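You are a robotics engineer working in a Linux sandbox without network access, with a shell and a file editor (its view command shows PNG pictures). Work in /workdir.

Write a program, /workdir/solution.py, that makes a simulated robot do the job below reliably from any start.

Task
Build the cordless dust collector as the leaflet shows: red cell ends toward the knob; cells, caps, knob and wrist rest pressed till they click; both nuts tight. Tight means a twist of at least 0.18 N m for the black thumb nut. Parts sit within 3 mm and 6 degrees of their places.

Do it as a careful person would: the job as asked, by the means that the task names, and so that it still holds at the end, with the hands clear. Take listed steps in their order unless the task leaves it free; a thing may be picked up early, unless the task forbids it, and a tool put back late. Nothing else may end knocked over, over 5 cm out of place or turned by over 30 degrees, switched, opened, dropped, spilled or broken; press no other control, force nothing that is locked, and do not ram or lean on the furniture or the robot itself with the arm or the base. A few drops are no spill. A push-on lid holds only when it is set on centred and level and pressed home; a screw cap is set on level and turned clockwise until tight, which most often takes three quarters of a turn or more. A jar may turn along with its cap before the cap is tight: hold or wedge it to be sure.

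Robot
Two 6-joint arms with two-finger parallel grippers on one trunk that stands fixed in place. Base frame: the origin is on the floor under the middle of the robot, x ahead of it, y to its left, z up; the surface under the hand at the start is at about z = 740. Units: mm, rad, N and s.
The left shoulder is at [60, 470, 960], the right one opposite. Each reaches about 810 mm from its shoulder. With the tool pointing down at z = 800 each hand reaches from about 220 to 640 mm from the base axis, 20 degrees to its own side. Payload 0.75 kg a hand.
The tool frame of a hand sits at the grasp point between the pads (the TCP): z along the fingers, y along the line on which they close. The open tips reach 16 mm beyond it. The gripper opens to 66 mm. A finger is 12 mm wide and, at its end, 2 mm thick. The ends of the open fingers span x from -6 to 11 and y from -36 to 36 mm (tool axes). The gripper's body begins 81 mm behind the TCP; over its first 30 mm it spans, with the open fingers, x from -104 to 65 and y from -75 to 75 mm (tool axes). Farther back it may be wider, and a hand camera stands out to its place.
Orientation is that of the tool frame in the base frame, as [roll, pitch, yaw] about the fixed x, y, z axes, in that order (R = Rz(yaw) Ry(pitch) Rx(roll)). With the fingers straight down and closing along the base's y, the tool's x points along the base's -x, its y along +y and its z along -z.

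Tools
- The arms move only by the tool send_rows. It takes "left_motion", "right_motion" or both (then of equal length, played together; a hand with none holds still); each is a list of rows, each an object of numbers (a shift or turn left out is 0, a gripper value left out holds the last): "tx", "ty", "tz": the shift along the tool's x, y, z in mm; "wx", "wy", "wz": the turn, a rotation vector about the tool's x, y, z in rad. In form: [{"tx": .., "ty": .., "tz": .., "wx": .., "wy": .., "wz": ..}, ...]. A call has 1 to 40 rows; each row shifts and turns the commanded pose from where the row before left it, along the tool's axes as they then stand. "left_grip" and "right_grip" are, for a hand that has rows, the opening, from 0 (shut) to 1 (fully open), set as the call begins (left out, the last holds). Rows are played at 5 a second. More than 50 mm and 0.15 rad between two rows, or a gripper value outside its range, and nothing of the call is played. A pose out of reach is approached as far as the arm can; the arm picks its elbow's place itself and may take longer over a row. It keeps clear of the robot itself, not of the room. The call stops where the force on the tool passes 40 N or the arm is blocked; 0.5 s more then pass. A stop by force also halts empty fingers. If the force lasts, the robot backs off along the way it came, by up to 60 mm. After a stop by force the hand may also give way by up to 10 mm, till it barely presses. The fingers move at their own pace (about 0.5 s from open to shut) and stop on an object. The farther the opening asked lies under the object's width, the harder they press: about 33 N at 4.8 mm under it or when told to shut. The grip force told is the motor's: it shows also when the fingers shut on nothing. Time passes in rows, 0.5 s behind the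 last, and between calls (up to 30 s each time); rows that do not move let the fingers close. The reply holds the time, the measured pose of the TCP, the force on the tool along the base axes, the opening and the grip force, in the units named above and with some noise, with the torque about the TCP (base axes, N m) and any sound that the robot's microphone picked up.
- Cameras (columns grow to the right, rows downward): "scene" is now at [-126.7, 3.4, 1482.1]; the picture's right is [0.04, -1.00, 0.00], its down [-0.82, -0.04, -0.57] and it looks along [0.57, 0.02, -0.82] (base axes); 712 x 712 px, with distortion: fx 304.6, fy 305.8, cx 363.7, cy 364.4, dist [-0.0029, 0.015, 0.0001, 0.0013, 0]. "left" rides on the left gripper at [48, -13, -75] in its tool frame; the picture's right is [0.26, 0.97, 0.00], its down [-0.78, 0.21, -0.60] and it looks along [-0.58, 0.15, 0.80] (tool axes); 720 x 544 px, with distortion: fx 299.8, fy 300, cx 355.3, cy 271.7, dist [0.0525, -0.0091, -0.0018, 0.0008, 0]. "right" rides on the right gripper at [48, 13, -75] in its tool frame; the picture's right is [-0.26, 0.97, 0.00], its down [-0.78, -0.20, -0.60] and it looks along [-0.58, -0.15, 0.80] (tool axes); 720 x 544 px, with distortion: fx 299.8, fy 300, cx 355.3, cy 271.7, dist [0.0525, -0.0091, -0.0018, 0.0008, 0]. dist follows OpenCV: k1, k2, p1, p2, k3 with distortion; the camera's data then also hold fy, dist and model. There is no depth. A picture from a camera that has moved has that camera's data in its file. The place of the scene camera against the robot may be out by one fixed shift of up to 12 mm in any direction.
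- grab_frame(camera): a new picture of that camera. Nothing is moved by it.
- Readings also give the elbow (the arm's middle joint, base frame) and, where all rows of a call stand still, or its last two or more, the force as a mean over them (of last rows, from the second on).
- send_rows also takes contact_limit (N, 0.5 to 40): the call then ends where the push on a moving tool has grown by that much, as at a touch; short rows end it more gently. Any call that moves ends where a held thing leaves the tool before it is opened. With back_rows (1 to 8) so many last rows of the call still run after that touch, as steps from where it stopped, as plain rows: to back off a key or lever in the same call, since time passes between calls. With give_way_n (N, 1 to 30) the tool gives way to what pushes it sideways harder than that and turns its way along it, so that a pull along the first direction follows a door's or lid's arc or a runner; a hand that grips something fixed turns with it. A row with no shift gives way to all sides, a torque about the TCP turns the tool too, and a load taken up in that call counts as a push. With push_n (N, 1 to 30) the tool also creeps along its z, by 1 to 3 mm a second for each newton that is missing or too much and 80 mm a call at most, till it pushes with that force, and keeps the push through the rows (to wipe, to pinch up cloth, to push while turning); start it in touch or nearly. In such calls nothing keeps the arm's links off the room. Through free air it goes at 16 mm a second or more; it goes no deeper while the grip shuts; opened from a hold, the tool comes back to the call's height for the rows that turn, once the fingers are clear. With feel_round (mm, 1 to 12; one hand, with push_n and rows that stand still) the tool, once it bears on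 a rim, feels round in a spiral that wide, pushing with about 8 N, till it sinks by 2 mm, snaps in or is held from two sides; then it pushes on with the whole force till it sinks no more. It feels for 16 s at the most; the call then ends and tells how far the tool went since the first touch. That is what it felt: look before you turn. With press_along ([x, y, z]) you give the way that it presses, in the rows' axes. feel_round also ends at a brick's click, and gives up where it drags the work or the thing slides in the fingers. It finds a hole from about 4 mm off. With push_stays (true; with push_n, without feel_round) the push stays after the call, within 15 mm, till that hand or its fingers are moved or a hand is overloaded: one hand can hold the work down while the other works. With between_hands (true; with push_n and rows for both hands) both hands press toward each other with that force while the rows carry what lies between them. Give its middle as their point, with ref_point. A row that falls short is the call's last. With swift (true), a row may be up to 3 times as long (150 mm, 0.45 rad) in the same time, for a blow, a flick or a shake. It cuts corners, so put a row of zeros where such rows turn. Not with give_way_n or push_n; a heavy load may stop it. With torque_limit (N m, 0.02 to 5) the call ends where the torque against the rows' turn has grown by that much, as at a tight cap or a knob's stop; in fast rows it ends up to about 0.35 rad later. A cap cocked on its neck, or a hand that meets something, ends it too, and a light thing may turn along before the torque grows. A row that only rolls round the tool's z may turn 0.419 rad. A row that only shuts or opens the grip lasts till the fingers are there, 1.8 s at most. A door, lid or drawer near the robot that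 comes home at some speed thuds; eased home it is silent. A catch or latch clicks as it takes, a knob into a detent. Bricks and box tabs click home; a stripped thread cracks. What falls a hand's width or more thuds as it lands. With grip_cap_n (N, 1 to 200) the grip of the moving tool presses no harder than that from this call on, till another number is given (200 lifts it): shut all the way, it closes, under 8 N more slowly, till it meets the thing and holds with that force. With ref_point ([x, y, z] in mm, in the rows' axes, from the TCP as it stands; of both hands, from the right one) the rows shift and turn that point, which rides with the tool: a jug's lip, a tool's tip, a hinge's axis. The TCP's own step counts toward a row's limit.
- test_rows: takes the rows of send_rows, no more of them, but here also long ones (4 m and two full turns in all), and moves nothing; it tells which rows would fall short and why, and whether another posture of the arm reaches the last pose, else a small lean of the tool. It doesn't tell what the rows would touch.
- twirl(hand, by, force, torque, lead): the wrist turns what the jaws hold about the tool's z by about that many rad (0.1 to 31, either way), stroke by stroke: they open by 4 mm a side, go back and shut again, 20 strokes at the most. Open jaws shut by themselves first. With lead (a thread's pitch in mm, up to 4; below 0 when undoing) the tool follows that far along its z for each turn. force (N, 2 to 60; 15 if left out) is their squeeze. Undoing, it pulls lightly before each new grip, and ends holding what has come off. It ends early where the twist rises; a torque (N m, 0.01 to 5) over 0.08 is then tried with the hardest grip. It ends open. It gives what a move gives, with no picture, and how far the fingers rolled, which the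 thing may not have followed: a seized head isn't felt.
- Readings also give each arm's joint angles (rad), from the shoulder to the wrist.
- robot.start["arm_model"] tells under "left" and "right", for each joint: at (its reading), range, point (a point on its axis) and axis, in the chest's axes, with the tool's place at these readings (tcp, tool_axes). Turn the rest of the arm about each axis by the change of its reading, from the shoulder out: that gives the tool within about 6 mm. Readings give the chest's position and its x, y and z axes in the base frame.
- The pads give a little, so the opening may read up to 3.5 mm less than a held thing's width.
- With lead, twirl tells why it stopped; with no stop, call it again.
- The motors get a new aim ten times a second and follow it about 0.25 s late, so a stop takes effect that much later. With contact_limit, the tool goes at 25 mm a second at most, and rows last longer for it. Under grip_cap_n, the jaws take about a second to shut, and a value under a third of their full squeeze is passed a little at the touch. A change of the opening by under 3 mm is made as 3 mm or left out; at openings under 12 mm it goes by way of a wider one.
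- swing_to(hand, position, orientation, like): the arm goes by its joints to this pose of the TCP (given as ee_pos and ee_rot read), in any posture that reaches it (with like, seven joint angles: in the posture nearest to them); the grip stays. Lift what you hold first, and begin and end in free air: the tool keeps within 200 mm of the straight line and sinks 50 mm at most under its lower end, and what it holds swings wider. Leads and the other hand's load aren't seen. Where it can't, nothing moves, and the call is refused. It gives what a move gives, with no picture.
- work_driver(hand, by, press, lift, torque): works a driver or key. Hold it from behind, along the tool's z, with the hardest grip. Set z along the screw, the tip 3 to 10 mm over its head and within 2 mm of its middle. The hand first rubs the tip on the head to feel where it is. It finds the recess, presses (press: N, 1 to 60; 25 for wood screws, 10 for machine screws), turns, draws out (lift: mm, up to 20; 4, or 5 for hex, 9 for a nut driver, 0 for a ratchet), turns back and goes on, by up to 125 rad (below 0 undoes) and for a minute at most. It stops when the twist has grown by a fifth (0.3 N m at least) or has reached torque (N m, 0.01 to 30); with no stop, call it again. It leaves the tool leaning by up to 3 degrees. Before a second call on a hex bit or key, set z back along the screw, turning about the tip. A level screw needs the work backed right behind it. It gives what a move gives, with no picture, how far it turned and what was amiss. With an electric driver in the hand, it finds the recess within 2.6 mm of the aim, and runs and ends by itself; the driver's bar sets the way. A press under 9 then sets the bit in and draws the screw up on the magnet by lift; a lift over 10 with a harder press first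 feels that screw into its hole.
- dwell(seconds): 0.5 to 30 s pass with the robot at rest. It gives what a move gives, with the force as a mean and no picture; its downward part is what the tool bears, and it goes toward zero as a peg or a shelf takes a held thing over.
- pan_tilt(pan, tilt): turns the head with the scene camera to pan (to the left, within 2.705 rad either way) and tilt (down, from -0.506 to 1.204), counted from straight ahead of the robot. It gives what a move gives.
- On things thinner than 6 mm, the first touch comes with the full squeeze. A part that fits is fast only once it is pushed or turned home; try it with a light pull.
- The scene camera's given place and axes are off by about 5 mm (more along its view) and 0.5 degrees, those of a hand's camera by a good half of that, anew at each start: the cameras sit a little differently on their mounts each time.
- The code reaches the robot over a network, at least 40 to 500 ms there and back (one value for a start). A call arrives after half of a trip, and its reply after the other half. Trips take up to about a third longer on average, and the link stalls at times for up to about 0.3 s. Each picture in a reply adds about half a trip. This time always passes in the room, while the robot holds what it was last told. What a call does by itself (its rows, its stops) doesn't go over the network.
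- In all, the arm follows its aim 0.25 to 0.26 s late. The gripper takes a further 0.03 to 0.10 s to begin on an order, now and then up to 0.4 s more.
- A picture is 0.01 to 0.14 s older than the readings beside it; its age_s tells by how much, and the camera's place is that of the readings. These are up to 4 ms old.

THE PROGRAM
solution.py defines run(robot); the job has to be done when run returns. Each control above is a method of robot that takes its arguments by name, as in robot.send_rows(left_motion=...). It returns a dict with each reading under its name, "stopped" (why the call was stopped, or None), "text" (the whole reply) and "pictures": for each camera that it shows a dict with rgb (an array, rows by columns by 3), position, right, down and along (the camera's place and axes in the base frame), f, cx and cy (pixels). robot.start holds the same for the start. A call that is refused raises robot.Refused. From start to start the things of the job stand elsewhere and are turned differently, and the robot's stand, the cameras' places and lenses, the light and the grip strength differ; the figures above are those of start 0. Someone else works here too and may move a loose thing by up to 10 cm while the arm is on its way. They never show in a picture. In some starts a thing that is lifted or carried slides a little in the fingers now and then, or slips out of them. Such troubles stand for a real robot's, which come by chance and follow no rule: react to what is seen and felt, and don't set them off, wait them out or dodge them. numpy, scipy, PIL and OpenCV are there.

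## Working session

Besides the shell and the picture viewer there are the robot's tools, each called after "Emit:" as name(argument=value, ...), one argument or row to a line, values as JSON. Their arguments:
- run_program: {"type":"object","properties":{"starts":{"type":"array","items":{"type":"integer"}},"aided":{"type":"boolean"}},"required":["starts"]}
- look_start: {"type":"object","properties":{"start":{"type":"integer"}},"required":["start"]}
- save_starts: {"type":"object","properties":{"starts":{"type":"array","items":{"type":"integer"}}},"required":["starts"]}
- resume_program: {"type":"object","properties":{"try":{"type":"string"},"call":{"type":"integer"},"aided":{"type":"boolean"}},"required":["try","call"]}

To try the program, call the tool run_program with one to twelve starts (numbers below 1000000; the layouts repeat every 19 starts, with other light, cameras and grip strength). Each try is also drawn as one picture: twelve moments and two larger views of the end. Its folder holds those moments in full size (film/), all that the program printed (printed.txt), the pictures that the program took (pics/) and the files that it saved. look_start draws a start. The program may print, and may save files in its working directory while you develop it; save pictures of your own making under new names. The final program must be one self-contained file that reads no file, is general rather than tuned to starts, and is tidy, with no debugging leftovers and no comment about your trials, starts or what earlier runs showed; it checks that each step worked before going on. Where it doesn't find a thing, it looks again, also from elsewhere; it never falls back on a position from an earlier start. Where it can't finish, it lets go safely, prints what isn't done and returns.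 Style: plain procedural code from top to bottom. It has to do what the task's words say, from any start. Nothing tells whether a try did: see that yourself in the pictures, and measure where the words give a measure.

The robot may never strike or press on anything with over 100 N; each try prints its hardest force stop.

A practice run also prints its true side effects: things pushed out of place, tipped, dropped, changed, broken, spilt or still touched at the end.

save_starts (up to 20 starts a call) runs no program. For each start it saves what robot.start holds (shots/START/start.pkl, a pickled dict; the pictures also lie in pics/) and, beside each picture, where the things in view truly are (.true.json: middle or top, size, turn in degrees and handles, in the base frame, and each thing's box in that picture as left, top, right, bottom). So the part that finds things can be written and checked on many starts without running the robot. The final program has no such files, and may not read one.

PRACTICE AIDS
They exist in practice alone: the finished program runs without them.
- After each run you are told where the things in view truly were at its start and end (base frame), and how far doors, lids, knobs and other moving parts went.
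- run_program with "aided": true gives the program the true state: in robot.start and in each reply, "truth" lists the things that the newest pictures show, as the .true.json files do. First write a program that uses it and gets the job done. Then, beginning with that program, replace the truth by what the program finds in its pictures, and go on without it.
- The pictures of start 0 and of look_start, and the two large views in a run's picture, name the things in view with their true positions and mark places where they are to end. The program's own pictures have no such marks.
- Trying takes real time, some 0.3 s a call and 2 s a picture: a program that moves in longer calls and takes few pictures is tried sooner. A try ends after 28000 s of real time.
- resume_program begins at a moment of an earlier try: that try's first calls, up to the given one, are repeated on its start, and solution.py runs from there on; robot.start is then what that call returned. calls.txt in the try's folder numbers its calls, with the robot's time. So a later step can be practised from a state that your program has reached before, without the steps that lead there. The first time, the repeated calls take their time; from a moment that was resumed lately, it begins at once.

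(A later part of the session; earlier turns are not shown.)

```bash
cd /workdir; grep -h "stroke" runs/035_start{40,45,47,48}/trace.txt | grep "True\|tq.* .* .* moved" | cut -c1-200; echo; sed -n '/PLAN filter/,/does not go in/p' runs/035_start41/trace.txt | cut -c1-170 | head -48
```

```text
  stroke 721 h 0.5 0.83/44 turned 1.62 True tq -0.03 moved [-0.7 0.6 -0.6] base [382.6 76.8 178.3]
  stroke 734 h 0.5 0.85/46 turned 0.27 True tq 0.42 0.38 0.48 0.51 moved [-2.3 0.8 -0.1] base [383.0 76.8 178.1]
  stroke 770 h 5.6 0.70/37 turned 5.59 False tq 0.09 0.11 moved [0.5 0.0 -2.4] base [382.3 76.3 178.5]
  stroke 782 h 4.8 0.72/38 turned 5.59 False tq 0.13 0.09 moved [1.1 2.9 -1.1] base [382.0 76.4 178.3]
  stroke 795 h 4.1 0.73/38 turned 5.60 False tq 0.12 0.12 moved [0.8 0.1 -1.0] base [381.3 77.6 178.0]
  stroke 806 h 3.2 0.68/36 turned 5.60 False tq 0.08 0.09 moved [1.2 0.4 -1.2] base [381.2 77.6 177.9]
  stroke 818 h 2.3 0.68/36 turned 5.66 False tq 0.12 0.07 0.11 moved [0.2 0.0 -1.0] base [380.9 78.2 178.0]
  stroke 831 h 1.6 0.70/38 turned 5.66 False tq 0.19 0.1 0.06 moved [0.5 0.4 -1.1] base [381.5 77.2 177.9]
  stroke 844 h 0.7 0.66/35 turned 5.47 True tq 0.11 -0.01 moved [9.1 -0.2 0.1] base [381.0 77.2 177.9]
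  stroke 858 h -0.3 0.69/35 turned 0.19 True tq 0.28 0.49 0.59 moved [0.1 -0.4 -0.3] base [376.3 80.9 175.6]
  stroke 458 h 5.8 0.80/43 turned 5.59 False tq 0.12 0.11 moved [1.1 1.0 -1.2] base [373.9 -50.0 -82.4]
  stroke 472 h 5.2 0.81/44 turned 5.60 False tq 0.08 0.08 moved [0.1 0.1 -1.1] base [373.0 -49.4 -82.5]
  stroke 483 h 4.3 0.80/43 turned 5.60 False tq 0.16 0.07 moved [0.7 0.6 -1.3] base [372.9 -49.2 -82.3]
  stroke 494 h 3.4 0.80/43 turned 5.60 False tq 0.09 0.09 moved [0.4 -0.0 -1.1] base [372.2 -48.5 -82.3]
  stroke 505 h 2.3 0.75/40 turned 5.60 False tq 0.1 0.09 moved [0.3 0.3 -1.2] base [372.4 -49.5 -82.1]
  stroke 517 h 1.5 0.80/43 turned 5.60 False tq 0.1 0.09 moved [0.8 0.3 -1.2] base [372.4 -49.2 -82.1]
  stroke 528 h 0.3 0.77/41 turned 4.44 True tq 0.1 -0.23 moved [1.5 1.6 -1.1] base [371.8 -48.9 -81.9]
  stroke 541 h 0.4 0.80/44 turned 0.27 True tq 0.2 0.34 0.48 0.58 moved [-0.3 1.6 -0.9] base [371.8 -49.2 -82.0]
  stroke 579 h 6.7 0.82/41 turned 5.59 False tq 0.15 0.12 moved [-0.4 0.3 -1.0] base [372.2 -48.2 -82.3]
  stroke 591 h 5.7 0.81/42 turned 5.59 False tq 0.15 0.13 moved [-0.8 0.3 -1.0] base [372.1 -48.2 -82.4]
  stroke 603 h 4.9 0.85/41 turned 5.60 False tq 0.11 0.07 moved [-0.4 0.0 -1.1] base [372.1 -49.0 -82.4]
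  stroke 614 h 3.8 0.84/41 turned 5.59 False tq 0.09 0.09 moved [-0.8 0.4 -0.8] base [372.0 -48.7 -82.5]
  stroke 625 h 2.9 0.82/41 turned 5.60 False tq 0.12 0.13 moved [-0.1 0.2 -1.1] base [371.6 -48.8 -82.6]
  stroke 637 h 2.2 0.77/40 turned 5.67 False tq 0.13 0.13 0.11 moved [-0.3 0.3 -1.1] base [371.6 -48.8 -82.6]
  stroke 649 h 1.4 0.79/41 turned 4.27 True tq 0.16 -0.19 moved [-1.9 0.5 -1.0] base [371.6 -49.3 -82.7]
  stroke 660 h 0.8 0.75/40 turned 0.12 True tq 0.52 0.6 moved [-0.0 -0.1 -0.2] base [371.9 -49.3 -82.8]
  stroke 801 h -0.5 0.52/25 turned 0.56 True tq -0.27 moved [0.0 -1.2 0.4] base [447.0 12.8 154.5]
  stroke 813 h -0.5 0.53/26 turned 0.19 True tq 0.41 0.54 0.55 moved [0.3 -1.1 -0.4] base [447.6 13.1 154.4]
  stroke 847 h 5.3 0.89/47 turned 5.60 False tq 0.13 0.1 moved [-0.7 -0.3 -0.8] base [444.2 8.1 155.4]
  stroke 858 h 3.8 0.91/48 turned 5.59 False tq 0.15 0.12 moved [0.4 0.2 -1.0] base [443.9 8.0 155.4]
  stroke 872 h 2.9 0.82/42 turned 5.59 False tq 0.12 0.11 moved [1.3 0.8 -1.1] base [443.8 7.8 155.5]
  stroke 883 h 2.5 0.77/40 turned 5.60 False tq 0.12 0.13 moved [0.3 0.4 -0.9] base [443.3 8.5 155.5]
  stroke 896 h 1.5 0.77/40 turned 5.66 False tq 0.1 0.09 0.13 moved [0.2 0.0 -1.0] base [443.1 8.6 155.4]
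  stroke 909 h 0.7 0.84/42 turned 5.67 False tq 0.11 0.09 0.14 moved [-0.1 0.2 -0.8] base [442.4 9.1 155.4]
  stroke 920 h -0.5 0.79/42 turned 4.58 True tq 0.09 -0.31 moved [0.3 -0.2 -0.9] base [442.6 8.7 155.3]
  stroke 937 h -0.7 0.80/43 turned 0.46 True tq 0.43 0.37 0.27 0.22 0.38 0.49 0.59 moved [0.8 3.0 -1.0] base [442.1 8.9 155.4]
  stroke 801 h 0.2 0.88/45 turned 0.26 True tq -0.14 moved [-3.4 0.1 0.1] base [477.9 40.2 12.0]
  stroke 820 h 0.2 0.81/42 turned 0.69 True tq 0.12 0.31 0.4 0.45 0.45 0.27 0.29 0.45 0.48 0.12 moved [-8.3 4.1 -5.0] base [477.8 40.6 12.2]
  stroke 854 h 4.6 0.71/35 turned 5.59 False tq 0.14 0.1 moved [0.9 0.1 -1.6] base [477.2 40.4 12.3]
  stroke 865 h 3.7 0.74/37 turned 5.61 False tq 0.12 0.14 moved [-0.5 0.5 -0.7] base [477.3 41.1 12.3]
  stroke 876 h 3.2 0.71/37 turned 5.59 False tq 0.18 0.11 moved [0.0 0.7 -1.0] base [476.9 41.3 12.0]
  stroke 887 h 2.1 0.67/34 turned 5.60 False tq 0.14 0.15 moved [0.0 0.1 -1.4] base [476.7 41.5 12.0]
  stroke 898 h 1.3 0.67/34 turned 5.60 False tq 0.14 0.17 moved [-0.4 0.1 -1.5] base [476.0 41.7 11.9]
  stroke 909 h 0.5 0.67/35 turned 5.60 False tq 0.11 0.14 moved [0.0 0.6 -0.9] base [475.6 42.1 12.0]
  stroke 920 h -0.4 0.67/33 turned 5.03 True tq 0.13 -0.27 moved [0.4 1.2 -1.1] base [475.0 41.9 11.8]
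  stroke 934 h -1.1 0.63/33 turned 0.33 True tq 0.36 0.25 0.23 0.48 0.55 moved [0.0 0.7 -1.3] base [474.9 42.4 11.6]

PLAN filter cost 0.2 left lean 0 [428.0 336.0] ->  [-18.0 40.0] call 379 t 710.1
 grasp 385 [1.1 -0.3 1.0 0.0 0.2 -0.2] 4.8
  push 5 397 [-0.2 1.1 26.1] -> [-1.8 2.1 19.9] F [-2.4 4.7 1.6]
  push 4 401 [0.2 -0.3 1.3] -> [0.3 -0.4 1.1] F [6.6 -7.3 10.8]
  off_seat 405 filter 1.2 0.99/106 [0.8 -0.9 0.5 0.2 -0.2 0.0] 
CP 405 install filter
PLAN grille cost 0.1 left lean 0 [320.0 336.0] ->  [-18.0 40.0] call 405 t 754.0
 grasp 410 [0.3 -0.9 0.2 -0.1 -0.3 -0.4] 7.3
  held 0.62/167 [0.0 -0.4 -0.3 -0.1 0.1 0.0]
  base 0.50/19 [-0.0 0.6 0.4 0.1 0.1 0.0]
  held 0.80/214 [-6.9 0.1 0.1 0.2 -0.2 -0.2]
  push 5 422 [1.1 -2.3 15.0] -> [1.1 -2.3 14.9] F [-2.4 3.7 6.7]
  TEXT 423 the left : [-0.7, 1.1, -1.0]
  held 0.75/208 [20.9 -0.0 0.6 0.2 0.7 0.1]
  base 0.55/21 [-0.0 0.6 -0.1 0.0 0.0 0.1]
  push 5 433 [-7.8 -5.0 14.5] -> [-7.5 -4.5 11.2] F [-5.5 0.8 7.2]
  sway 0.04 436 [-6.7 -5.9 8.4] -> [-3.6 -3.3 7.7 -0.3 -0.6 -1.0] F [0.5 -6.1 3.2]
  sway 0.06 438 [-3.3 -4.3 7.6] -> [-2.2 -2.6 7.1 -0.1 -0.5 -0.7] F [0.2 -3.4 1.3]
  held 0.71/188 [-11.1 -0.1 0.7 0.1 -3.9 -0.1]
  base 0.18/7 [-0.0 -0.2 0.3 -0.0 0.0 0.0]
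  push 5 447 [1.4 -1.7 14.7] -> [1.5 -1.6 14.7] F [3.7 -5.4 10.3]
  TEXT 448 the left : [-12.7, 2.1, -7.6] | row 3 (left hand): sank
  held 0.84/229 [0.5 0.2 1.2 0.0 -2.8 -0.4]
  base 0.30/16 [-0.2 -0.2 -0.1 0.0 -0.0 -0.1]
  sway 0.04 451 [-3.0 -3.0 7.5] -> [-2.8 -2.5 7.6 -0.1 0.3 -0.6] F [-3.7 6.8 10.0]
  sway 0.06 453 [-2.8 -2.7 7.6] -> [-2.6 -2.3 7.7 0.0 0.2 -0.6] F [-4.3 8.9 9.4]
  held 0.65/173 [0.6 -0.2 0.9 -0.2 -0.4 -0.4]
  base 0.24/9 [-0.0 -0.2 0.0 0.0 -0.0 -0.1]
  push 5 463 [-3.4 -1.6 12.6] -> [-3.2 -0.8 9.5] F [-3.2 2.3 4.3]
  sway 0.04 465 [-3.0 -1.0 8.7] -> [-2.7 -0.9 8.7 -0.1 0.2 -0.4] F [-8.2 9.3 7.7]
  sway 0.06 467 [-2.5 -1.0 8.6] -> [-1.9 -1.2 8.5 -0.3 0.3 -0.3] F [-8.4 10.2 8.4]
  held 0.80/211 [1.7 0.1 -0.5 0.2 -3.5 0.7]
  base 0.24/9 [-0.0 -0.6 -0.0 0.0 0.0 0.0]
  push 5 476 [9.7 4.8 15.6] -> [9.2 4.2 15.0] F [1.7 -0.6 6.6]
  TEXT 477 the left : [-0.7, 3.8, -7.1] | row 3 (left hand): sank
  base 0.37/22 [0.0 0.5 0.1 -0.0 -0.0 -0.2]
  sway 0.04 480 [8.3 3.9 7.4] -> [7.9 4.4 7.1 0.2 -0.1 0.5] F [-2.4 10.1 8.1]
  sway 0.06 482 [8.0 3.6 6.8] -> [6.8 3.8 7.0 -0.1 -0.2 0.5] F [-1.8 7.9 8.4]
  held 0.72/194 [-1.7 0.0 0.7 -0.3 4.0 -0.3]
  base 0.35/13 [0.0 -0.4 -0.0 0.0 0.0 -0.1]
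  push 5 490 [1.2 -0.3 15.0] -> [1.2 -0.2 15.0] F [4.9 -5.5 11.6]
  TEXT 491 the left : [-12.3, 2.6, -7.0] | row 3 (left hand): sank
  held 0.82/221 [0.1 -0.1 0.0 -0.5 -2.6 -0.3]
  base 0.45/29 [-0.1 0.2 -0.1 -0.0 0.0 -0.1]
  sway 0.04 494 [-9.3 1.1 8.0] -> [-9.1 0.5 7.7 0.8 1.0 -0.5] F [-9.1 12.3 12.0]
  sway 0.06 496 [-8.9 0.4 7.7] -> [-7.8 1.0 7.8 1.0 0.9 -0.3] F [-7.3 10.5 15.1]
  held 0.83/222 [1.7 -0.0 -0.1 -0.5 -3.2 0.4]
  base 0.41/16 [-0.0 -0.4 -0.0 0.0 0.0 0.0]
```

```bash
cd /workdir && wc -l src/*.py && cat src/a_geometry.py src/b_arm.py
```

```text
   80 src/a_geometry.py
  193 src/b_arm.py
  103 src/c_shapes.py
  240 src/d_vision.py
  134 src/e_find.py
  158 src/f_moves.py
  204 src/g_scene.py
  197 src/h_plan.py
  294 src/i_hands.py
   81 src/j_job.py
 1684 total
"""Build the cordless dust collector with two soft arms and their cameras.

The scene camera finds the parts roughly. Shape models fitted to the hand cameras' pictures place them exactly, on the
table and in the fingers, and pictures of the base calibrate the arms. Poses are 4 x 4 matrices in mm and rad.
"""
import cv2
import numpy as np
from scipy.optimize import least_squares
from scipy.spatial import ConvexHull
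from scipy.spatial.transform import Rotation

HANDS = ('left', 'right')
TABLE = 740.0
PI = np.pi


class Trouble(Exception):
    """A step that could not be done."""


# ---------------------------------------------------------------- poses

def at(x=0.0, y=0.0, z=0.0):
    return np.array([[1, 0, 0, x], [0, 1, 0, y], [0, 0, 1, z], [0, 0, 0, 1.0]])


def rx(angle):
    c, s = np.cos(angle), np.sin(angle)
    return np.array([[1, 0, 0, 0], [0, c, -s, 0], [0, s, c, 0], [0, 0, 0, 1.0]])


def ry(angle):
    c, s = np.cos(angle), np.sin(angle)
    return np.array([[c, 0, s, 0], [0, 1, 0, 0], [-s, 0, c, 0], [0, 0, 0, 1.0]])


def rz(angle):
    c, s = np.cos(angle), np.sin(angle)
    return np.array([[c, -s, 0, 0], [s, c, 0, 0], [0, 0, 1, 0], [0, 0, 0, 1.0]])


def pose_of(vector):
    """Pose from a shift and a rotation vector."""
    pose = at(*vector[:3])
    pose[:3, :3] = cv2.Rodrigues(np.array(vector[3:], float))[0]
    return pose


def vector_of(pose):
    return np.r_[pose[:3, 3], Rotation.from_matrix(pose[:3, :3]).as_rotvec()]


def inv(pose):
    back = np.eye(4)
    back[:3, :3] = pose[:3, :3].T
    back[:3, 3] = -pose[:3, :3].T @ pose[:3, 3]
    return back


def apply(pose, points):
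    return np.asarray(points, float) @ pose[:3, :3].T + pose[:3, 3]


def yaw_of(pose):
    return np.arctan2(pose[1, 0], pose[0, 0])


def wrap(angle):
    return (angle + PI) % (2 * PI) - PI


def norm(vectors):
    return np.linalg.norm(vectors, axis=-1)


def apart(a, b):
    """Level distance between two poses."""
    return norm(a[:2, 3] - b[:2, 3])


# ---------------------------------------------------------------- arms

SHOULDER = {'left': np.array([60, 470, 960.0]), 'right': np.array([60, -470, 960.0])}
SIDE = {'left': -1, 'right': 1}
UPPER_ARM, FOREARM, WRIST = (59.55, 0, 300.0), 300.0, 199.8
LOWEST = np.array([-2.9, -1.7, 0.30, -2.0, 0.22, -2.97])
HIGHEST = np.array([2.9, 1.18, 2.9, 2.0, 2.12, 2.97])
STIFFNESS = np.array([43, 265, 227, 10, 37, 10.4])
FULL_OPENING = 66.0

arms = {}


def joint_frames(hand, q):
    s = SIDE[hand]
    frames = [at(*SHOULDER[hand])]
    for link in (rz(s * q[0]), ry(q[1]) @ at(*UPPER_ARM), ry(q[2]) @ at(z=FOREARM), rz(s * q[3]), ry(q[4]),
                 rz(s * q[5]) @ at(z=WRIST)):
        frames.append(frames[-1] @ link)
    return frames


def forward(hand, q):
    return joint_frames(hand, q)[-1]


def joints_for(hand, pose):
    """Joint angles with the elbow up and the wrist bent down, or None out of reach."""
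    x, y, z = pose[:3, 3] - WRIST * pose[:3, 2] - SHOULDER[hand]
    upper, crank = np.hypot(UPPER_ARM[0], UPPER_ARM[2]), np.arctan2(UPPER_ARM[0], UPPER_ARM[2])
    cosine = (x * x + y * y + z * z - upper ** 2 - FOREARM ** 2) / (2 * upper * FOREARM)
    if abs(cosine) > 1:
        return None
    waist, bend = np.arctan2(y, x), np.arccos(cosine)
    lift = np.arctan2(np.hypot(x, y), z) - np.arctan2(FOREARM * np.sin(bend), upper + FOREARM * cosine)
    m = (rz(waist) @ ry(lift + bend)).T[:3, :3] @ pose[:3, :3]
    s = SIDE[hand]
    return np.array([s * waist, lift - crank, bend + crank, s * np.arctan2(m[1, 2], m[0, 2]),
                     np.arccos(np.clip(m[2, 2], -1, 1)), s * np.arctan2(m[2, 1], -m[2, 0])])


def jacobian(hand, q):
    """Motion of the TCP (m, rad) per joint."""
    frames, s = joint_frames(hand, q), SIDE[hand]
    axes = np.array([s * f[:3, 2] if j in (0, 3, 5) else f[:3, 1] for j, f in enumerate(frames[:6])])
    levers = (frames[6][:3, 3] - np.array([f[:3, 3] for f in frames[:6]])) / 1000
    return np.c_[np.cross(axes, levers), axes].T


def tool(hand, q=None):
    """Where the tool truly is at the present joint readings, or at others."""
    arm = arms[hand]
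    return at(*arm['shift']) @ forward(hand, (arm['q'] if q is None else q) + arm['offset'])


def height_over(hand, pose):
    return tool(hand)[2, 3] - pose[2, 3]


def readings_for(hand, pose, limited=True):
    """What the joints read when the tool truly has this pose, or None if the arm cannot take it."""
    q = joints_for(hand, at(*-arms[hand]['shift']) @ pose)
    if q is None:
        return None
    q = q - arms[hand]['offset']
    return q if not limited or np.all((q > LOWEST) & (q < HIGHEST)) else None


def note(reply):
    for hand, arm in arms.items():
        pose = at(*reply[hand + '_ee_pos'])
        pose[:3, :3] = Rotation.from_euler('xyz', reply[hand + '_ee_rot']).as_matrix()
        q = joints_for(hand, pose)
        arm['q'] = np.delete(reply[hand + '_joint angles'], 2) if q is None else q
        arm['opening'] = reply[hand + '_opening']
        arm['force'] = np.array(reply[hand + '_wrist_force'])
    return reply


def sag(q):
    return np.array([0, 6.0 + 20 * np.sin(q[1] + 0.2), 11, 0, 1, 0]) / 1000


def friction(q):
    """How far each joint's aim has to lead before the joint moves."""
    return np.array([3.0, 7.4 + 8.5 * np.sin(q[1] + 0.2), 7.5, 4.0, 3.8, 6.5]) / 1000


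def at_rest(hand):
    """The commanded pose that keeps an arm where it is."""
    arm = arms[hand]
    return forward(hand, arm['q'] - sag(arm['q']) + arm['trim'])


def swing(robot, hand, q):
    """Go through free air by the joints; afterwards the commanded pose is known exactly."""
    arm = arms[hand]
    aim = forward(hand, q - sag(q))
    try:
        note(robot.swing_to(hand=hand, position=aim[:3, 3].tolist(), like=np.insert(q, 2, 0).tolist(),
                            orientation=Rotation.from_matrix(aim[:3, :3]).as_euler('xyz').tolist()))
        arm.update(aim=aim, trim=np.zeros(6), synced=True)
    except robot.Refused:
        arm['aim'] = at_rest(hand)


def play(robot, hand, aims, opening=None, **options):
    """Send commanded poses as rows; returns the last reply."""
    arm = arms[hand]
    rows, last = [], arm['aim']
    for aim in aims:
        step = vector_of(inv(last) @ aim)
        count = int(max(norm(step[:3]) / 48, norm(step[3:]) / 0.145)) + 1
        start = last
        for i in range(1, count + 1):
            pose = start @ pose_of(step * i / count)
            rows.append(dict(zip(('tx', 'ty', 'tz', 'wx', 'wy', 'wz'), vector_of(inv(last) @ pose).tolist())))
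            last = pose
    if opening is not None:
        options[hand + '_grip'] = float(np.clip(opening / FULL_OPENING, 0, 1))
    for i in range(0, len(rows), 40):
        reply = note(robot.send_rows(**{hand + '_motion': rows[i:i + 40]}, **options))
        arm['clicked'] |= 'heard: snap' in reply['text']
        arm['aim'] = last
        if reply['stopped'] or 'push_n' in options:
            arm.update(aim=at_rest(hand), synced=False)
            break
    if arm['holding'] is not None and 'left the tool' in str(reply['stopped']):
        raise Trouble(f'the {arm["holding"]["kind"]} slipped out')
    return reply


def follow(robot, hand, path, opening=None, free=True, **options):
    """Lead the joints along a path, ahead of their sag and friction. In free air, learn from where they stop."""
    arm = arms[hand]
    start, aims = arm['q'], []
    for before, q in zip([start] + path, path):
        way = np.clip((q - before) / 0.001, -1, 1)
        aims.append(forward(hand, q - sag(q) + friction(q) * way + arm['trim']))
    reply = play(robot, hand, aims, opening, **options)
    if free and not reply['stopped']:
        short = path[-1] - arm['q']
        moved = abs(arm['q'] - start) > 0.0008
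        driven = abs(way) > 0.99
        arm['trim'] = np.clip(arm['trim'] + np.where(moved, 0.6 * short, 0.0015 * way) * driven, -0.03, 0.03)
    return reply


def line(hand, goal, step):
    """Joint readings along the straight way to a pose."""
    start = tool(hand)
    change = vector_of(inv(start) @ goal)
    count = int(max(norm(change[:3]) / step, norm(change[3:]) / 0.1)) + 1
    path = [readings_for(hand, start @ pose_of(change * i / count), False) for i in range(1, count + 1)]
    if any(q is None for q in path):
        raise Trouble('a pose is out of reach')
    return list(np.unwrap([arms[hand]['q']] + path, axis=0)[1:])


def glide(robot, hand, goal, step=25.0, **options):
    return follow(robot, hand, line(hand, goal, step), **options)


def settle(robot, hand, goal, within, tries=5):
    """Correct until the TCP is that near its goal sideways; height counts less."""
    for _ in range(tries):
        if norm((goal[:3, 3] - tool(hand)[:3, 3]) * [1, 1, 0.35]) < within:
            break
        glide(robot, hand, goal)


def pressing(hand, pose, force):
    """Joint angles so far beyond a pose that the arm presses there with about that force, given as a vector."""
    q = line(hand, pose, 100)[-1]
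    return q + jacobian(hand, q)[:3].T @ force / STIFFNESS


def push(robot, hand, goal, force):
    return follow(robot, hand, [pressing(hand, goal, [0, 0, -force * share]) for share in (1 / 3, 2 / 3, 1)], free=False)


def sway(robot, hand, goal, turn):
    """Press down, turn to and fro and rock lengthwise, so that the free end of a part passes over what takes it."""
    pad, along = at(*(goal @ PAD)[:3, 3]), goal[:3, 0] * [1, 1, 0]
    return follow(robot, hand, [pressing(hand, pad @ rz(turn * np.sin(3 * t)) @ inv(pad) @ goal, 2.5 * np.sin(t) * along - [0, 0, 5])
                                for t in np.linspace(0, 2 * PI, 39)], free=False)


def fingers(robot, hand, opening=None, **options):
    """Let the arm come to rest where it is, and move the fingers."""
    return play(robot, hand, [at_rest(hand)] * 3, opening, **options)
```

```bash
cd /workdir && cat src/c_shapes.py src/d_vision.py
```

```text
# ---------------------------------------------------------------- shapes, as sets of convex solids

def solid(points, colour, traced=True):
    """A convex solid; its outline is looked for in pictures if it is traced."""
    points = np.array(points, float)
    hull = ConvexHull(points)
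    planes = hull.equations
    face, corner = np.nonzero(hull.neighbors > np.arange(len(planes))[:, None])
    sides = np.stack([planes[face], planes[hull.neighbors[face, corner]]], 1)
    ends = points[np.c_[hull.simplices[face, (corner + 1) % 3], hull.simplices[face, (corner + 2) % 3]]]
    bent = (sides[:, 0, :3] * sides[:, 1, :3]).sum(1) < 0.9999
    centre = (points.min(0) + points.max(0)) / 2
    return dict(planes=np.unique(planes.round(5), axis=0), ends=ends[bent], sides=sides[bent], colour=colour,
                traced=traced, points=points[hull.vertices], centre=centre, radius=norm(points - centre).max())


def block(x, y, levels, colour, traced=True):
    """A solid round (x, y) with rectangular sections, given as (half length, half width, height)."""
    return solid([(x + a * i, y + b * j, z) for a, b, z in levels for i in (-1, 1) for j in (-1, 1)], colour, traced)


def box(x, y, half_x, half_y, low, high, colour, traced=True):
    return block(x, y, [(half_x, half_y, low), (half_x, half_y, high)], colour, traced)


def rings(x, y, levels, count=32):
    return [(x + r * np.cos(a), y + r * np.sin(a), z) for r, z in levels for a in np.arange(count) * 2 * PI / count]


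def drum(x, y, radius, low, high, colour, traced=True):
    return solid(rings(x, y, [(radius, low), (radius, high)], 48 if radius > 20 else 32), colour, traced)


MOTOR_ROW, CELL_ROW, MIDDLE = 40.0, -54.0, -18.0
SHAFTS = [(MIDDLE + 68 * k, MOTOR_ROW) for k in (-1, 0, 1)]
STUDS = [(MIDDLE + 112.5 * k, MOTOR_ROW) for k in (-1, 1)]
BAYS = [(MIDDLE + 74 * k, CELL_ROW) for k in (-1, 0, 1)]
SPINDLE = (126.0, CELL_ROW)
PLATE = 20.0
SLOT_PITCH = 6.98


def base_shape():
    """The origin is the middle of the plate's top, x points to the knob and y to the motors."""
    shape = [block(0, 0, [(145, 90, -3.4), (144, 89, -1), (141.6, 86.6, 0)], 'white'),
             box(0, 0, 145, 90, -PLATE, -3.4, 'white', False), drum(*SPINDLE, 3, 0, 10, 'steel', False)]
    for x, y in SHAFTS:
        shape += [drum(x, y, 30.7, 0, 0.2, 'dark'), drum(x, y, 15.1, 0, 0.9, 'steel'),
                  drum(x, y, 13, 0, 11.5, 'grey', False), drum(x, y, 3, 0, 36, 'grey', False)]
    for x, y in BAYS:
        shape += [box(x + 12, -73, 3.85, 1.05, 0, 0.1, 'red'), box(x + 12, -73, 1.05, 3.85, 0, 0.1, 'red')]
        for clip in (x - 24, x + 24):
            shape += [box(clip, y, 2.85, 12.23, 0, 3.5, 'dark')]
            shape += [box(clip, y + side, 2.85, 1.31, 0, 12.85, 'dark') for side in (-10.92, 10.92)]
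    for k in (-1, 1):
        shape += [box(MIDDLE + 37 * k, CELL_ROW, 2.25, 7.65, 0, 17.6, 'dark'),
                  box(MIDDLE + 114.4 * k, CELL_ROW, 3.9, 24.13, 0, 15.8, 'dark')]
    return shape + [drum(x, y, 2.9, 0, 86.5, 'steel') for x, y in STUDS]


def dome(radius, height, across, up, colour):
    levels = [(radius - across * (1 - np.cos(t)), height - up * (1 - np.sin(t))) for t in np.linspace(0, PI / 2, 6)]
    return [solid(rings(0, 0, [(radius, 0)] + levels, 24), colour)]


def frame(outer_x, outer_y, inner_x, inner_y, low, high, colour):
    return [piece for k in (-0.5, 0.5) for piece in
            (box(0, k * (outer_y + inner_y), outer_x, (outer_y - inner_y) / 2, low, high, colour),
             box(k * (outer_x + inner_x), 0, (outer_x - inner_x) / 2, outer_y, low, high, colour))]


BLADE = [(x, y, z - t) for x, y, z in ((12, 3.76, 8.16), (12, -3.05, -0.6), (29.2, 9.79, 5.66), (29.5, -9.79, 2.74)) for t in (0, 1)]
CUSHION = [(120 - 6.8 * (1 - np.cos(t)), 27 - 6.8 * (1 - np.cos(t)), 46 - 7.8 * (1 - np.sin(t))) for t in np.linspace(0, PI / 2, 4)]

# A part's origin is the middle of its foot; that of a cell lies on its axis, with x toward the red end.
SHAPES = {
    'base': base_shape(),
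    'tray': frame(166.8, 134, 162.8, 130, 0, 12.3, 'face') + [box(0, 0, 165, 132, 0, 4, 'face', False)],
    'rotor': [drum(0, 0, 12.98, 0, 17.9, 'dark'), drum(0, 0, 13, 17.9, 18, 'face'), drum(0, 0, 3.27, 18, 18.05, 'hole')]
             + [solid(apply(rz(k * 2 * PI / 7), BLADE), 'dark') for k in range(7)],
    'cap': dome(8.8, 14, 5.1, 5.05, 'orange'),
    'cell': [solid(apply(ry(PI / 2), rings(0, 0, [(8.2, -32.5), (8.83, -31.8), (8.83, 19.6)])), 'green'),
             solid(apply(ry(PI / 2), rings(0, 0, [(8.83, 19.6), (8.83, 30.1), (8.2, 30.8)])), 'red')],
    'knob': dome(11.9, 19.7, 6.4, 7.0, 'mint'),
    'rest': [box(0, 0, 121.5, 28, 0.5, 34.9, 'grey'), block(0, 0, [(120, 27, 34.9)] + CUSHION, 'pink')],
    'housing': frame(122, 42.3, 103, 38.5, 0.5, 71.9, 'mint') + frame(122, 42.3, 103, 38.5, 71.9, 72, 'face')
               + [piece for k in (-1, 1) for piece in (drum(112.5 * k, 0, 3.65, 72, 72.05, 'hole'), box(0, 36.4 * k, 103, 2.5, 42, 45.5, 'mint'))],
    'filter': frame(101.2, 37, 96.8, 33.7, 0.8, 11.1, 'blue') + [box(0, 0, 21.6, 2.85, 9, 24, 'blue'), box(0, 0, 100, 35, 1, 8, 'grey', False)],
    'grille': [box(0, 0, 122.3, 42.4, 0, 2.3, 'steel'), box(0, 0, 100, 4.7, 0, 2.5, 'steel'), box(0, 0, 19.3, 2.8, 2.3, 17.3, 'grey')]
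              + [box(SLOT_PITCH * k, 0, 1.45, 35.3, 2.3, 2.35, 'dark', k % 4 == 2) for k in range(-14, 15)]
              + [drum(112.5 * k, 0, 3.65, 2.3, 2.35, 'face') for k in (-1, 1)],
    'nut': [drum(0, 0, 12.9, 1.9, 14, 'dark'), drum(0, 0, 3.25, 14, 14.05, 'hole')]}

# A finger in the tool's axes, y counted from its pad.
FINGER_TIP = [(-1.94, 0, 17.29), (7.76, 0, 17.29), (7.76, 2.48, 17.29), (-1.94, 2.48, 17.29)]
FINGER = FINGER_TIP + [(-26.14, 6.67, -50), (17.94, 23.03, -32), (17, 5, -32), (-18, 23, -32)]
FINGER_ROOT = [(x, y, z) for x, z in ((-27, -50), (21, -32), (31, -50), (24, -68), (-27, -68)) for y in (8, 25)]


def finger_points(points, opening, side):
    return (np.array(points, float) + [0, opening / 2, 0]) * [1, side, 1]


# ---------------------------------------------------------------- pictures

# The hand cameras in the tool's axes as drawn; the fingertips in their pictures tell where they truly sit.
MOUNT = {'left': pose_of([48.1, -12.74, -74.6, -0.5434, -0.4187, 1.2638]),
         'right': pose_of([48.47, 12.92, -74.94, -0.4481, -0.5827, 1.7585])}

# Weights of red, green and blue that come out higher on a colour than on what lies around it.
TINT = {'dark': (-0.33, -0.34, -0.33), 'hole': (-0.33, -0.34, -0.33), 'white': (-1, 0, 1), 'red': (0.8, -0.8, 0),
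        'orange': (0.8, 0, -0.8), 'green': (-0.9, 1.5, -0.6), 'mint': (-1.3, 2.3, -1), 'pink': (1.6, -2.4, 0.8),
        'blue': (-1, 0, 1), 'face': (0, 0, 0), 'steel': (0, 0, 0), 'grey': (0, 0, 0)}

things = []


def project(view, points):
    """Pixels of points given in the camera's axes."""
    depth = np.maximum(points[..., 2], 1e-3)
    x, y = points[..., 0] / depth, points[..., 1] / depth
    k1, k2, p1, p2, k3 = view['dist']
    r2 = np.minimum(x * x + y * y, 3.0)
    bulge = 1 + r2 * (k1 + r2 * (k2 + r2 * k3))
    return np.stack([view['f'] * (x * bulge + 2 * p1 * x * y + p2 * (r2 + 2 * x * x)) + view['cx'],
                     view['fy'] * (y * bulge + p1 * (r2 + 2 * y * y) + 2 * p2 * x * y) + view['cy']], -1)


def pixels(view, points):
    return project(view, apply(inv(view['camera']), points))


def sample(image, spots, outside=None):
    border = dict(borderMode=cv2.BORDER_REPLICATE) if outside is None else dict(borderValue=outside)
    return cv2.remap(image, spots.astype(np.float32), None, cv2.INTER_LINEAR, **border)


def finger_mask(view, mount, opening):
    mask = np.zeros(view['rgb'].shape[:2], np.uint8)
    for side in (-1, 1):
        for piece in (FINGER, FINGER_ROOT):
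            points = apply(inv(mount), finger_points(piece, opening, side))
            points = np.vstack([points + (other - points) * t for other in points for t in (0, 0.25, 0.5)])
            spots = project(view, points[points[:, 2] > 3]).clip(-3000, 3000)
            cv2.fillConvexPoly(mask, cv2.convexHull(spots.astype(np.int32)), 1)
    return cv2.dilate(mask, np.ones((9, 9)))


def view_of(picture, hand=None):
    """A picture with its camera's true pose and a mask over the fingers."""
    view = dict(picture, hand=hand, camera=at(*picture['position']))
    u, _, vt = np.linalg.svd(np.array([picture['right'], picture['down'], picture['along']]).T)
    view['camera'][:3, :3] = u @ vt
    view['smooth'] = cv2.GaussianBlur(picture['rgb'].astype(np.float32), (0, 0), 0.6)
    view['mask'] = np.zeros(picture['rgb'].shape[:2], np.uint8)
    if hand:
        arm = arms[hand]
        read = forward(hand, arm['q'])
        crept = joints_for(hand, at(*(picture['position'] - (read @ MOUNT[hand])[:3, 3])) @ read)
        arm['q'] = arm['q'] if crept is None else crept
        view.update(q=arm['q'], camera=tool(hand) @ arm['mount'], mask=finger_mask(view, arm['mount'], arm['opening']))
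    return view


def look(robot, camera):
    return view_of(robot.grab_frame(camera=camera)['pictures'][camera], camera if camera in HANDS else None)


def finger_edges(view, mount):
    """Pixels along three sharp edges of each open finger, and the outward directions there."""
    points, along, signs = [], [], []
    for side in (1, -1):
        corners = finger_points(FINGER, FULL_OPENING, side)
        for a, b, shares, sign in ((0, 4, np.linspace(0.03, 0.9, 14), -1), (0, 1, np.linspace(0.2, 0.8, 6), 1),
                                   (2, 5, np.linspace(0.03, 0.6, 14), 1)):
            points += [corners[a] + (corners[b] - corners[a]) * t for t in shares]
            along += [(corners[b] - corners[a]) * 0.01 * sign * side] * len(shares)
    spots = project(view, apply(inv(mount), points))
    way = project(view, apply(inv(mount), np.add(points, along))) - spots
    return np.array(points), spots, np.c_[way[:, 1], -way[:, 0]] / norm(way)[:, None]


def find_mount(view, hand):
    """Where a hand's camera sits, from its picture of the open fingers; also the share of edges that agree."""
    light = view['rgb'].max(2).astype(np.float32)
    points, _, outward = finger_edges(view, MOUNT[hand])
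    steps = np.arange(-9, 9.1, 0.75)
    shifts = np.array(np.meshgrid(steps, steps, steps)).reshape(3, -1).T
    spots = project(view, apply(inv(MOUNT[hand]), points - shifts[:, None]))
    soft = cv2.GaussianBlur(light, (0, 0), 1.5)
    rise = sample(soft, spots + 4 * outward) - sample(soft, spots - 4 * outward)
    found = np.r_[shifts[rise.clip(0, 60).mean(1).argmax()], 0, 0, 0]

    def mount(v):
        return at(*v[:3]) @ MOUNT[hand] @ pose_of(np.r_[0, 0, 0, v[3:]])

    for width in (10, 6, 4, 3, 2):
        _, spots, outward = finger_edges(view, mount(found))
        steps = np.arange(-width - 1, width + 1.01, 0.25)
        profile = sample(cv2.GaussianBlur(light, (0, 0), 0.7), spots[:, None] + outward[:, None] * steps[:, None])
        rise = profile[:, 8:] - profile[:, :-8]
        edge, clear = spots + outward * steps[4:-4][rise.argmax(1), None], rise.max(1) > 30

        def errors(v):
            miss = ((finger_edges(view, mount(v))[1] - edge) * outward).sum(1) * clear
            return np.r_[miss, v[:3] / 12, v[3:] / 0.02]

        fitted = least_squares(errors, found, loss='cauchy', f_scale=width / 4, x_scale=[1, 1, 1, 0.01, 0.01, 0.01])
        found = fitted.x
    return mount(found), np.mean(clear & (abs(fitted.fun[:-6]) < 1))


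def first_hit(shape, origin, rays):
    """Along each ray, the distance to the nearest solid (in ray lengths) and that solid's number."""
    nearest, which = np.full(len(rays), np.inf), np.full(len(rays), -1)
    units = rays / norm(rays)[:, None]
    for number, piece in enumerate(shape):
        to_centre = piece['centre'] - origin
        near = np.nonzero(to_centre @ to_centre - (units @ to_centre) ** 2 < piece['radius'] ** 2)[0]
        if len(near):
            slope = rays[near] @ piece['planes'][:, :3].T + 1e-12
            cut = -(piece['planes'][:, :3] @ origin + piece['planes'][:, 3]) / slope
            enter, leave = np.where(slope < 0, cut, -np.inf).max(1), np.where(slope > 0, cut, np.inf).min(1)
            hit = (enter < leave) & (enter > 0) & (enter < nearest[near])
            nearest[near[hit]], which[near[hit]] = enter[hit], number
    return nearest, which


def colour_seen(thing, pose, origin, points):
    """The colour that the model of the scene shows toward each point, and whether it is the thing's own."""
    nearest, colour, own = np.full(len(points), np.inf), np.full(len(points), '', 'U8'), np.zeros(len(points), bool)
    for other, place in [(thing, pose)] + [(t, t['pose']) for t in things if t is not thing and t['pose'] is not None]:
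        shape = SHAPES[other['kind']]
        eye = apply(inv(place), origin)
        distance, which = first_hit(shape, eye, apply(inv(place), points) - eye)
        closer = distance < nearest
        nearest[closer], own[closer] = distance[closer], other is thing
        colour[closer] = np.array([piece['colour'] for piece in shape])[which[closer]]
    return colour, own, nearest


def outline(view, thing, pose, gap=5.0, masked=True):
    """Points on the visible outlines of a thing's colours, with their pixels and the outward directions there."""
    to_camera = inv(view['camera']) @ pose
    eye = inv(to_camera)[:3, 3]
    ends, bulge, colour = [], [], []
    for piece in SHAPES[thing['kind']]:
        if piece['traced']:
            facing = piece['sides'][..., :3] @ eye + piece['sides'][..., 3] > 0
            rim = facing[:, 0] != facing[:, 1]
            ends.append(piece['ends'][rim])
            bulge.append(piece['sides'][rim, :, :3].sum(1))
            colour += [piece['colour']] * rim.sum()
    ends, bulge, colour = np.vstack(ends), np.vstack(bulge), np.array(colour)
    along = ends[:, 1] - ends[:, 0]
    middle = ends.mean(1) - eye
    length = np.minimum(norm(np.cross(along, middle)) / norm(middle) ** 2 * view['f'] / gap, 50)
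    marks = np.arange(0.5, length.sum())
    edge = np.searchsorted(np.cumsum(length), marks)
    points = ends[edge, 1] - along[edge] * ((np.cumsum(length)[edge] - marks) / length[edge])[:, None]
    out = np.cross(points - eye, along[edge])
    out *= (np.sign((out * bulge[edge]).sum(1)) * norm(points - eye) / view['f'] / (norm(out) + 1e-9))[:, None]
    local = apply(to_camera, points)
    spots = project(view, local)
    keep = (local[:, 2] > 20) & (norm(local[:, :2]) < 1.7 * local[:, 2])
    if masked and len(spots):
        keep &= sample(view['mask'], spots[None], outside=9)[0] == 0
    points, out, spots, colour, along = points[keep], out[keep], spots[keep], colour[edge][keep], along[edge][keep]
    probes = apply(pose, np.vstack([points - 0.1 * out, points - 1.3 * out, points + 1.3 * out]))
    seen, own, reach = [np.reshape(a, (3, -1)) for a in colour_seen(thing, pose, view['camera'][:3, 3], probes)]
    keep = own[0] & (reach[0] > 0.93) & (seen[0] == colour) & (seen[1] == colour) & (seen[2] != colour)
    way = project(view, apply(to_camera, points + 0.1 * along / norm(along)[:, None])) - spots
    normal = np.c_[-way[:, 1], way[:, 0]] / (norm(way)[:, None] + 1e-12)
    normal *= np.sign((normal * (project(view, apply(to_camera, points + out)) - spots)).sum(1))[:, None]
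    tint = np.array([TINT[c] for c in colour[keep]], np.float32).reshape(-1, 3)
    return dict(points=points[keep], spots=spots[keep], normal=normal[keep], tint=tint, colour=colour[keep])


def contrast(inside, outside, tint):
    """How much more the inside has of a tint than the outside; without a tint, how much they differ at all."""
    change = inside - outside
    tinted = np.where(tint.any(-1), (change * tint).sum(-1), norm(change) * 0.6)
    return tinted / (np.maximum(inside.mean(-1), outside.mean(-1)) + 30)


def scan(view, thing, poses, blur):
    """The one among many poses at which the thing's outline agrees best with the picture."""
    poses = np.array(poses)
    edges = outline(view, thing, poses[len(poses) // 2], gap=8, masked=False)
    if len(edges['points']) < 6:
        return poses[len(poses) // 2]
    pick = slice(None, None, len(edges['points']) // 300 + 1)
    to_camera = inv(view['camera']) @ poses
    spots = project(view, edges['points'][pick] @ to_camera[:, :3, :3].transpose(0, 2, 1) + to_camera[:, None, :3, 3])
    soft, reach = cv2.GaussianBlur(view['smooth'], (0, 0), blur), edges['normal'][pick] * (1 + blur)
    agree = contrast(sample(soft, spots - reach), sample(soft, spots + reach), edges['tint'][pick]).clip(0, 0.25)
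    return poses[(agree * (sample(view['mask'], spots, outside=9) == 0)).sum(1).argmax()]


def find_edges(view, edges, width):
    """How far out along its normal each outline point's edge lies in the picture, and whether there is one."""
    steps = np.arange(-width - 1.5, width + 1.51, 0.5)
    spots = edges['spots'][:, None] + edges['normal'][:, None] * steps[:, None]
    profile = cv2.remap(view['smooth'], spots.astype(np.float32), None, cv2.INTER_CUBIC, borderMode=cv2.BORDER_REPLICATE)
    tint, steps = edges['tint'][:, None], steps[2:-2]
    change = profile[:, :-4] - profile[:, 4:]
    sharp = np.where(tint.any(-1), (change * tint).sum(-1), norm(change))
    strength = contrast(profile[:, :-4], profile[:, 4:], tint)
    peak = (sharp[:, 1:-1] >= sharp[:, :-2]) & (sharp[:, 1:-1] > sharp[:, 2:])
    peak &= sample(view['mask'], spots[:, 3:-3], outside=9) == 0
    worth = peak * strength[:, 1:-1].clip(0, 0.3) * np.exp(-0.5 * (steps[1:-1] / (1.2 * width)) ** 2)
    row, best = np.arange(len(worth)), worth.argmax(1) + 1
    before, top, after = sharp[row, best - 1], sharp[row, best], sharp[row, best + 1]
    offset = steps[best] + 0.25 * np.clip((before - after) / (before - 2 * top + after - 1e-9), -2, 2)
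    return offset, worth.max(1) > 0.045


def fit(view, thing, pose, doubt, widths=(8, 5, 3, 2), axes=np.eye(4)):
    """Refine a pose, doubted by so much along and about some axes on the thing, until its outline lies on the edges.

    Returns the pose with the share and the number of outline points that agree.
    """
    prior, doubt = pose, np.array(doubt, float)
    for width in widths:
        edges = outline(view, thing, pose)
        if len(edges['points']) < 8:
            return dict(pose=prior, share=0.0, count=0)
        offset, clear = find_edges(view, edges, width)
        points, normal = apply(inv(axes), edges['points']), edges['normal']
        target = edges['spots'] + normal * offset[:, None]
        for _ in range(4):
            to_camera = inv(view['camera']) @ pose @ axes
            nudged = [points] + [points + 0.01 * e for e in np.eye(3)] + [points + 1e-4 * np.cross(e, points) for e in np.eye(3)]
            miss = ((project(view, apply(to_camera, nudged)) - target) * normal).sum(-1)
            slopes = (miss[1:] - miss[0]).T / np.repeat([0.01, 1e-4], 3)
            weight = clear / (1 + (miss[0] / (0.25 * width)) ** 2) / (0.4 * width) ** 2
            firmness = slopes.T @ (slopes * weight[:, None])
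            pull = slopes.T @ (weight * miss[0]) + vector_of(inv(prior @ axes) @ pose @ axes) / doubt ** 2
            pose = pose @ axes @ pose_of(-np.linalg.solve(firmness + np.diag(doubt ** -2), pull)) @ inv(axes)
        agree = clear & (abs(miss[0]) < 1.2)
    return dict(pose=pose_of(vector_of(pose)), share=agree.mean(), count=agree.sum())
```

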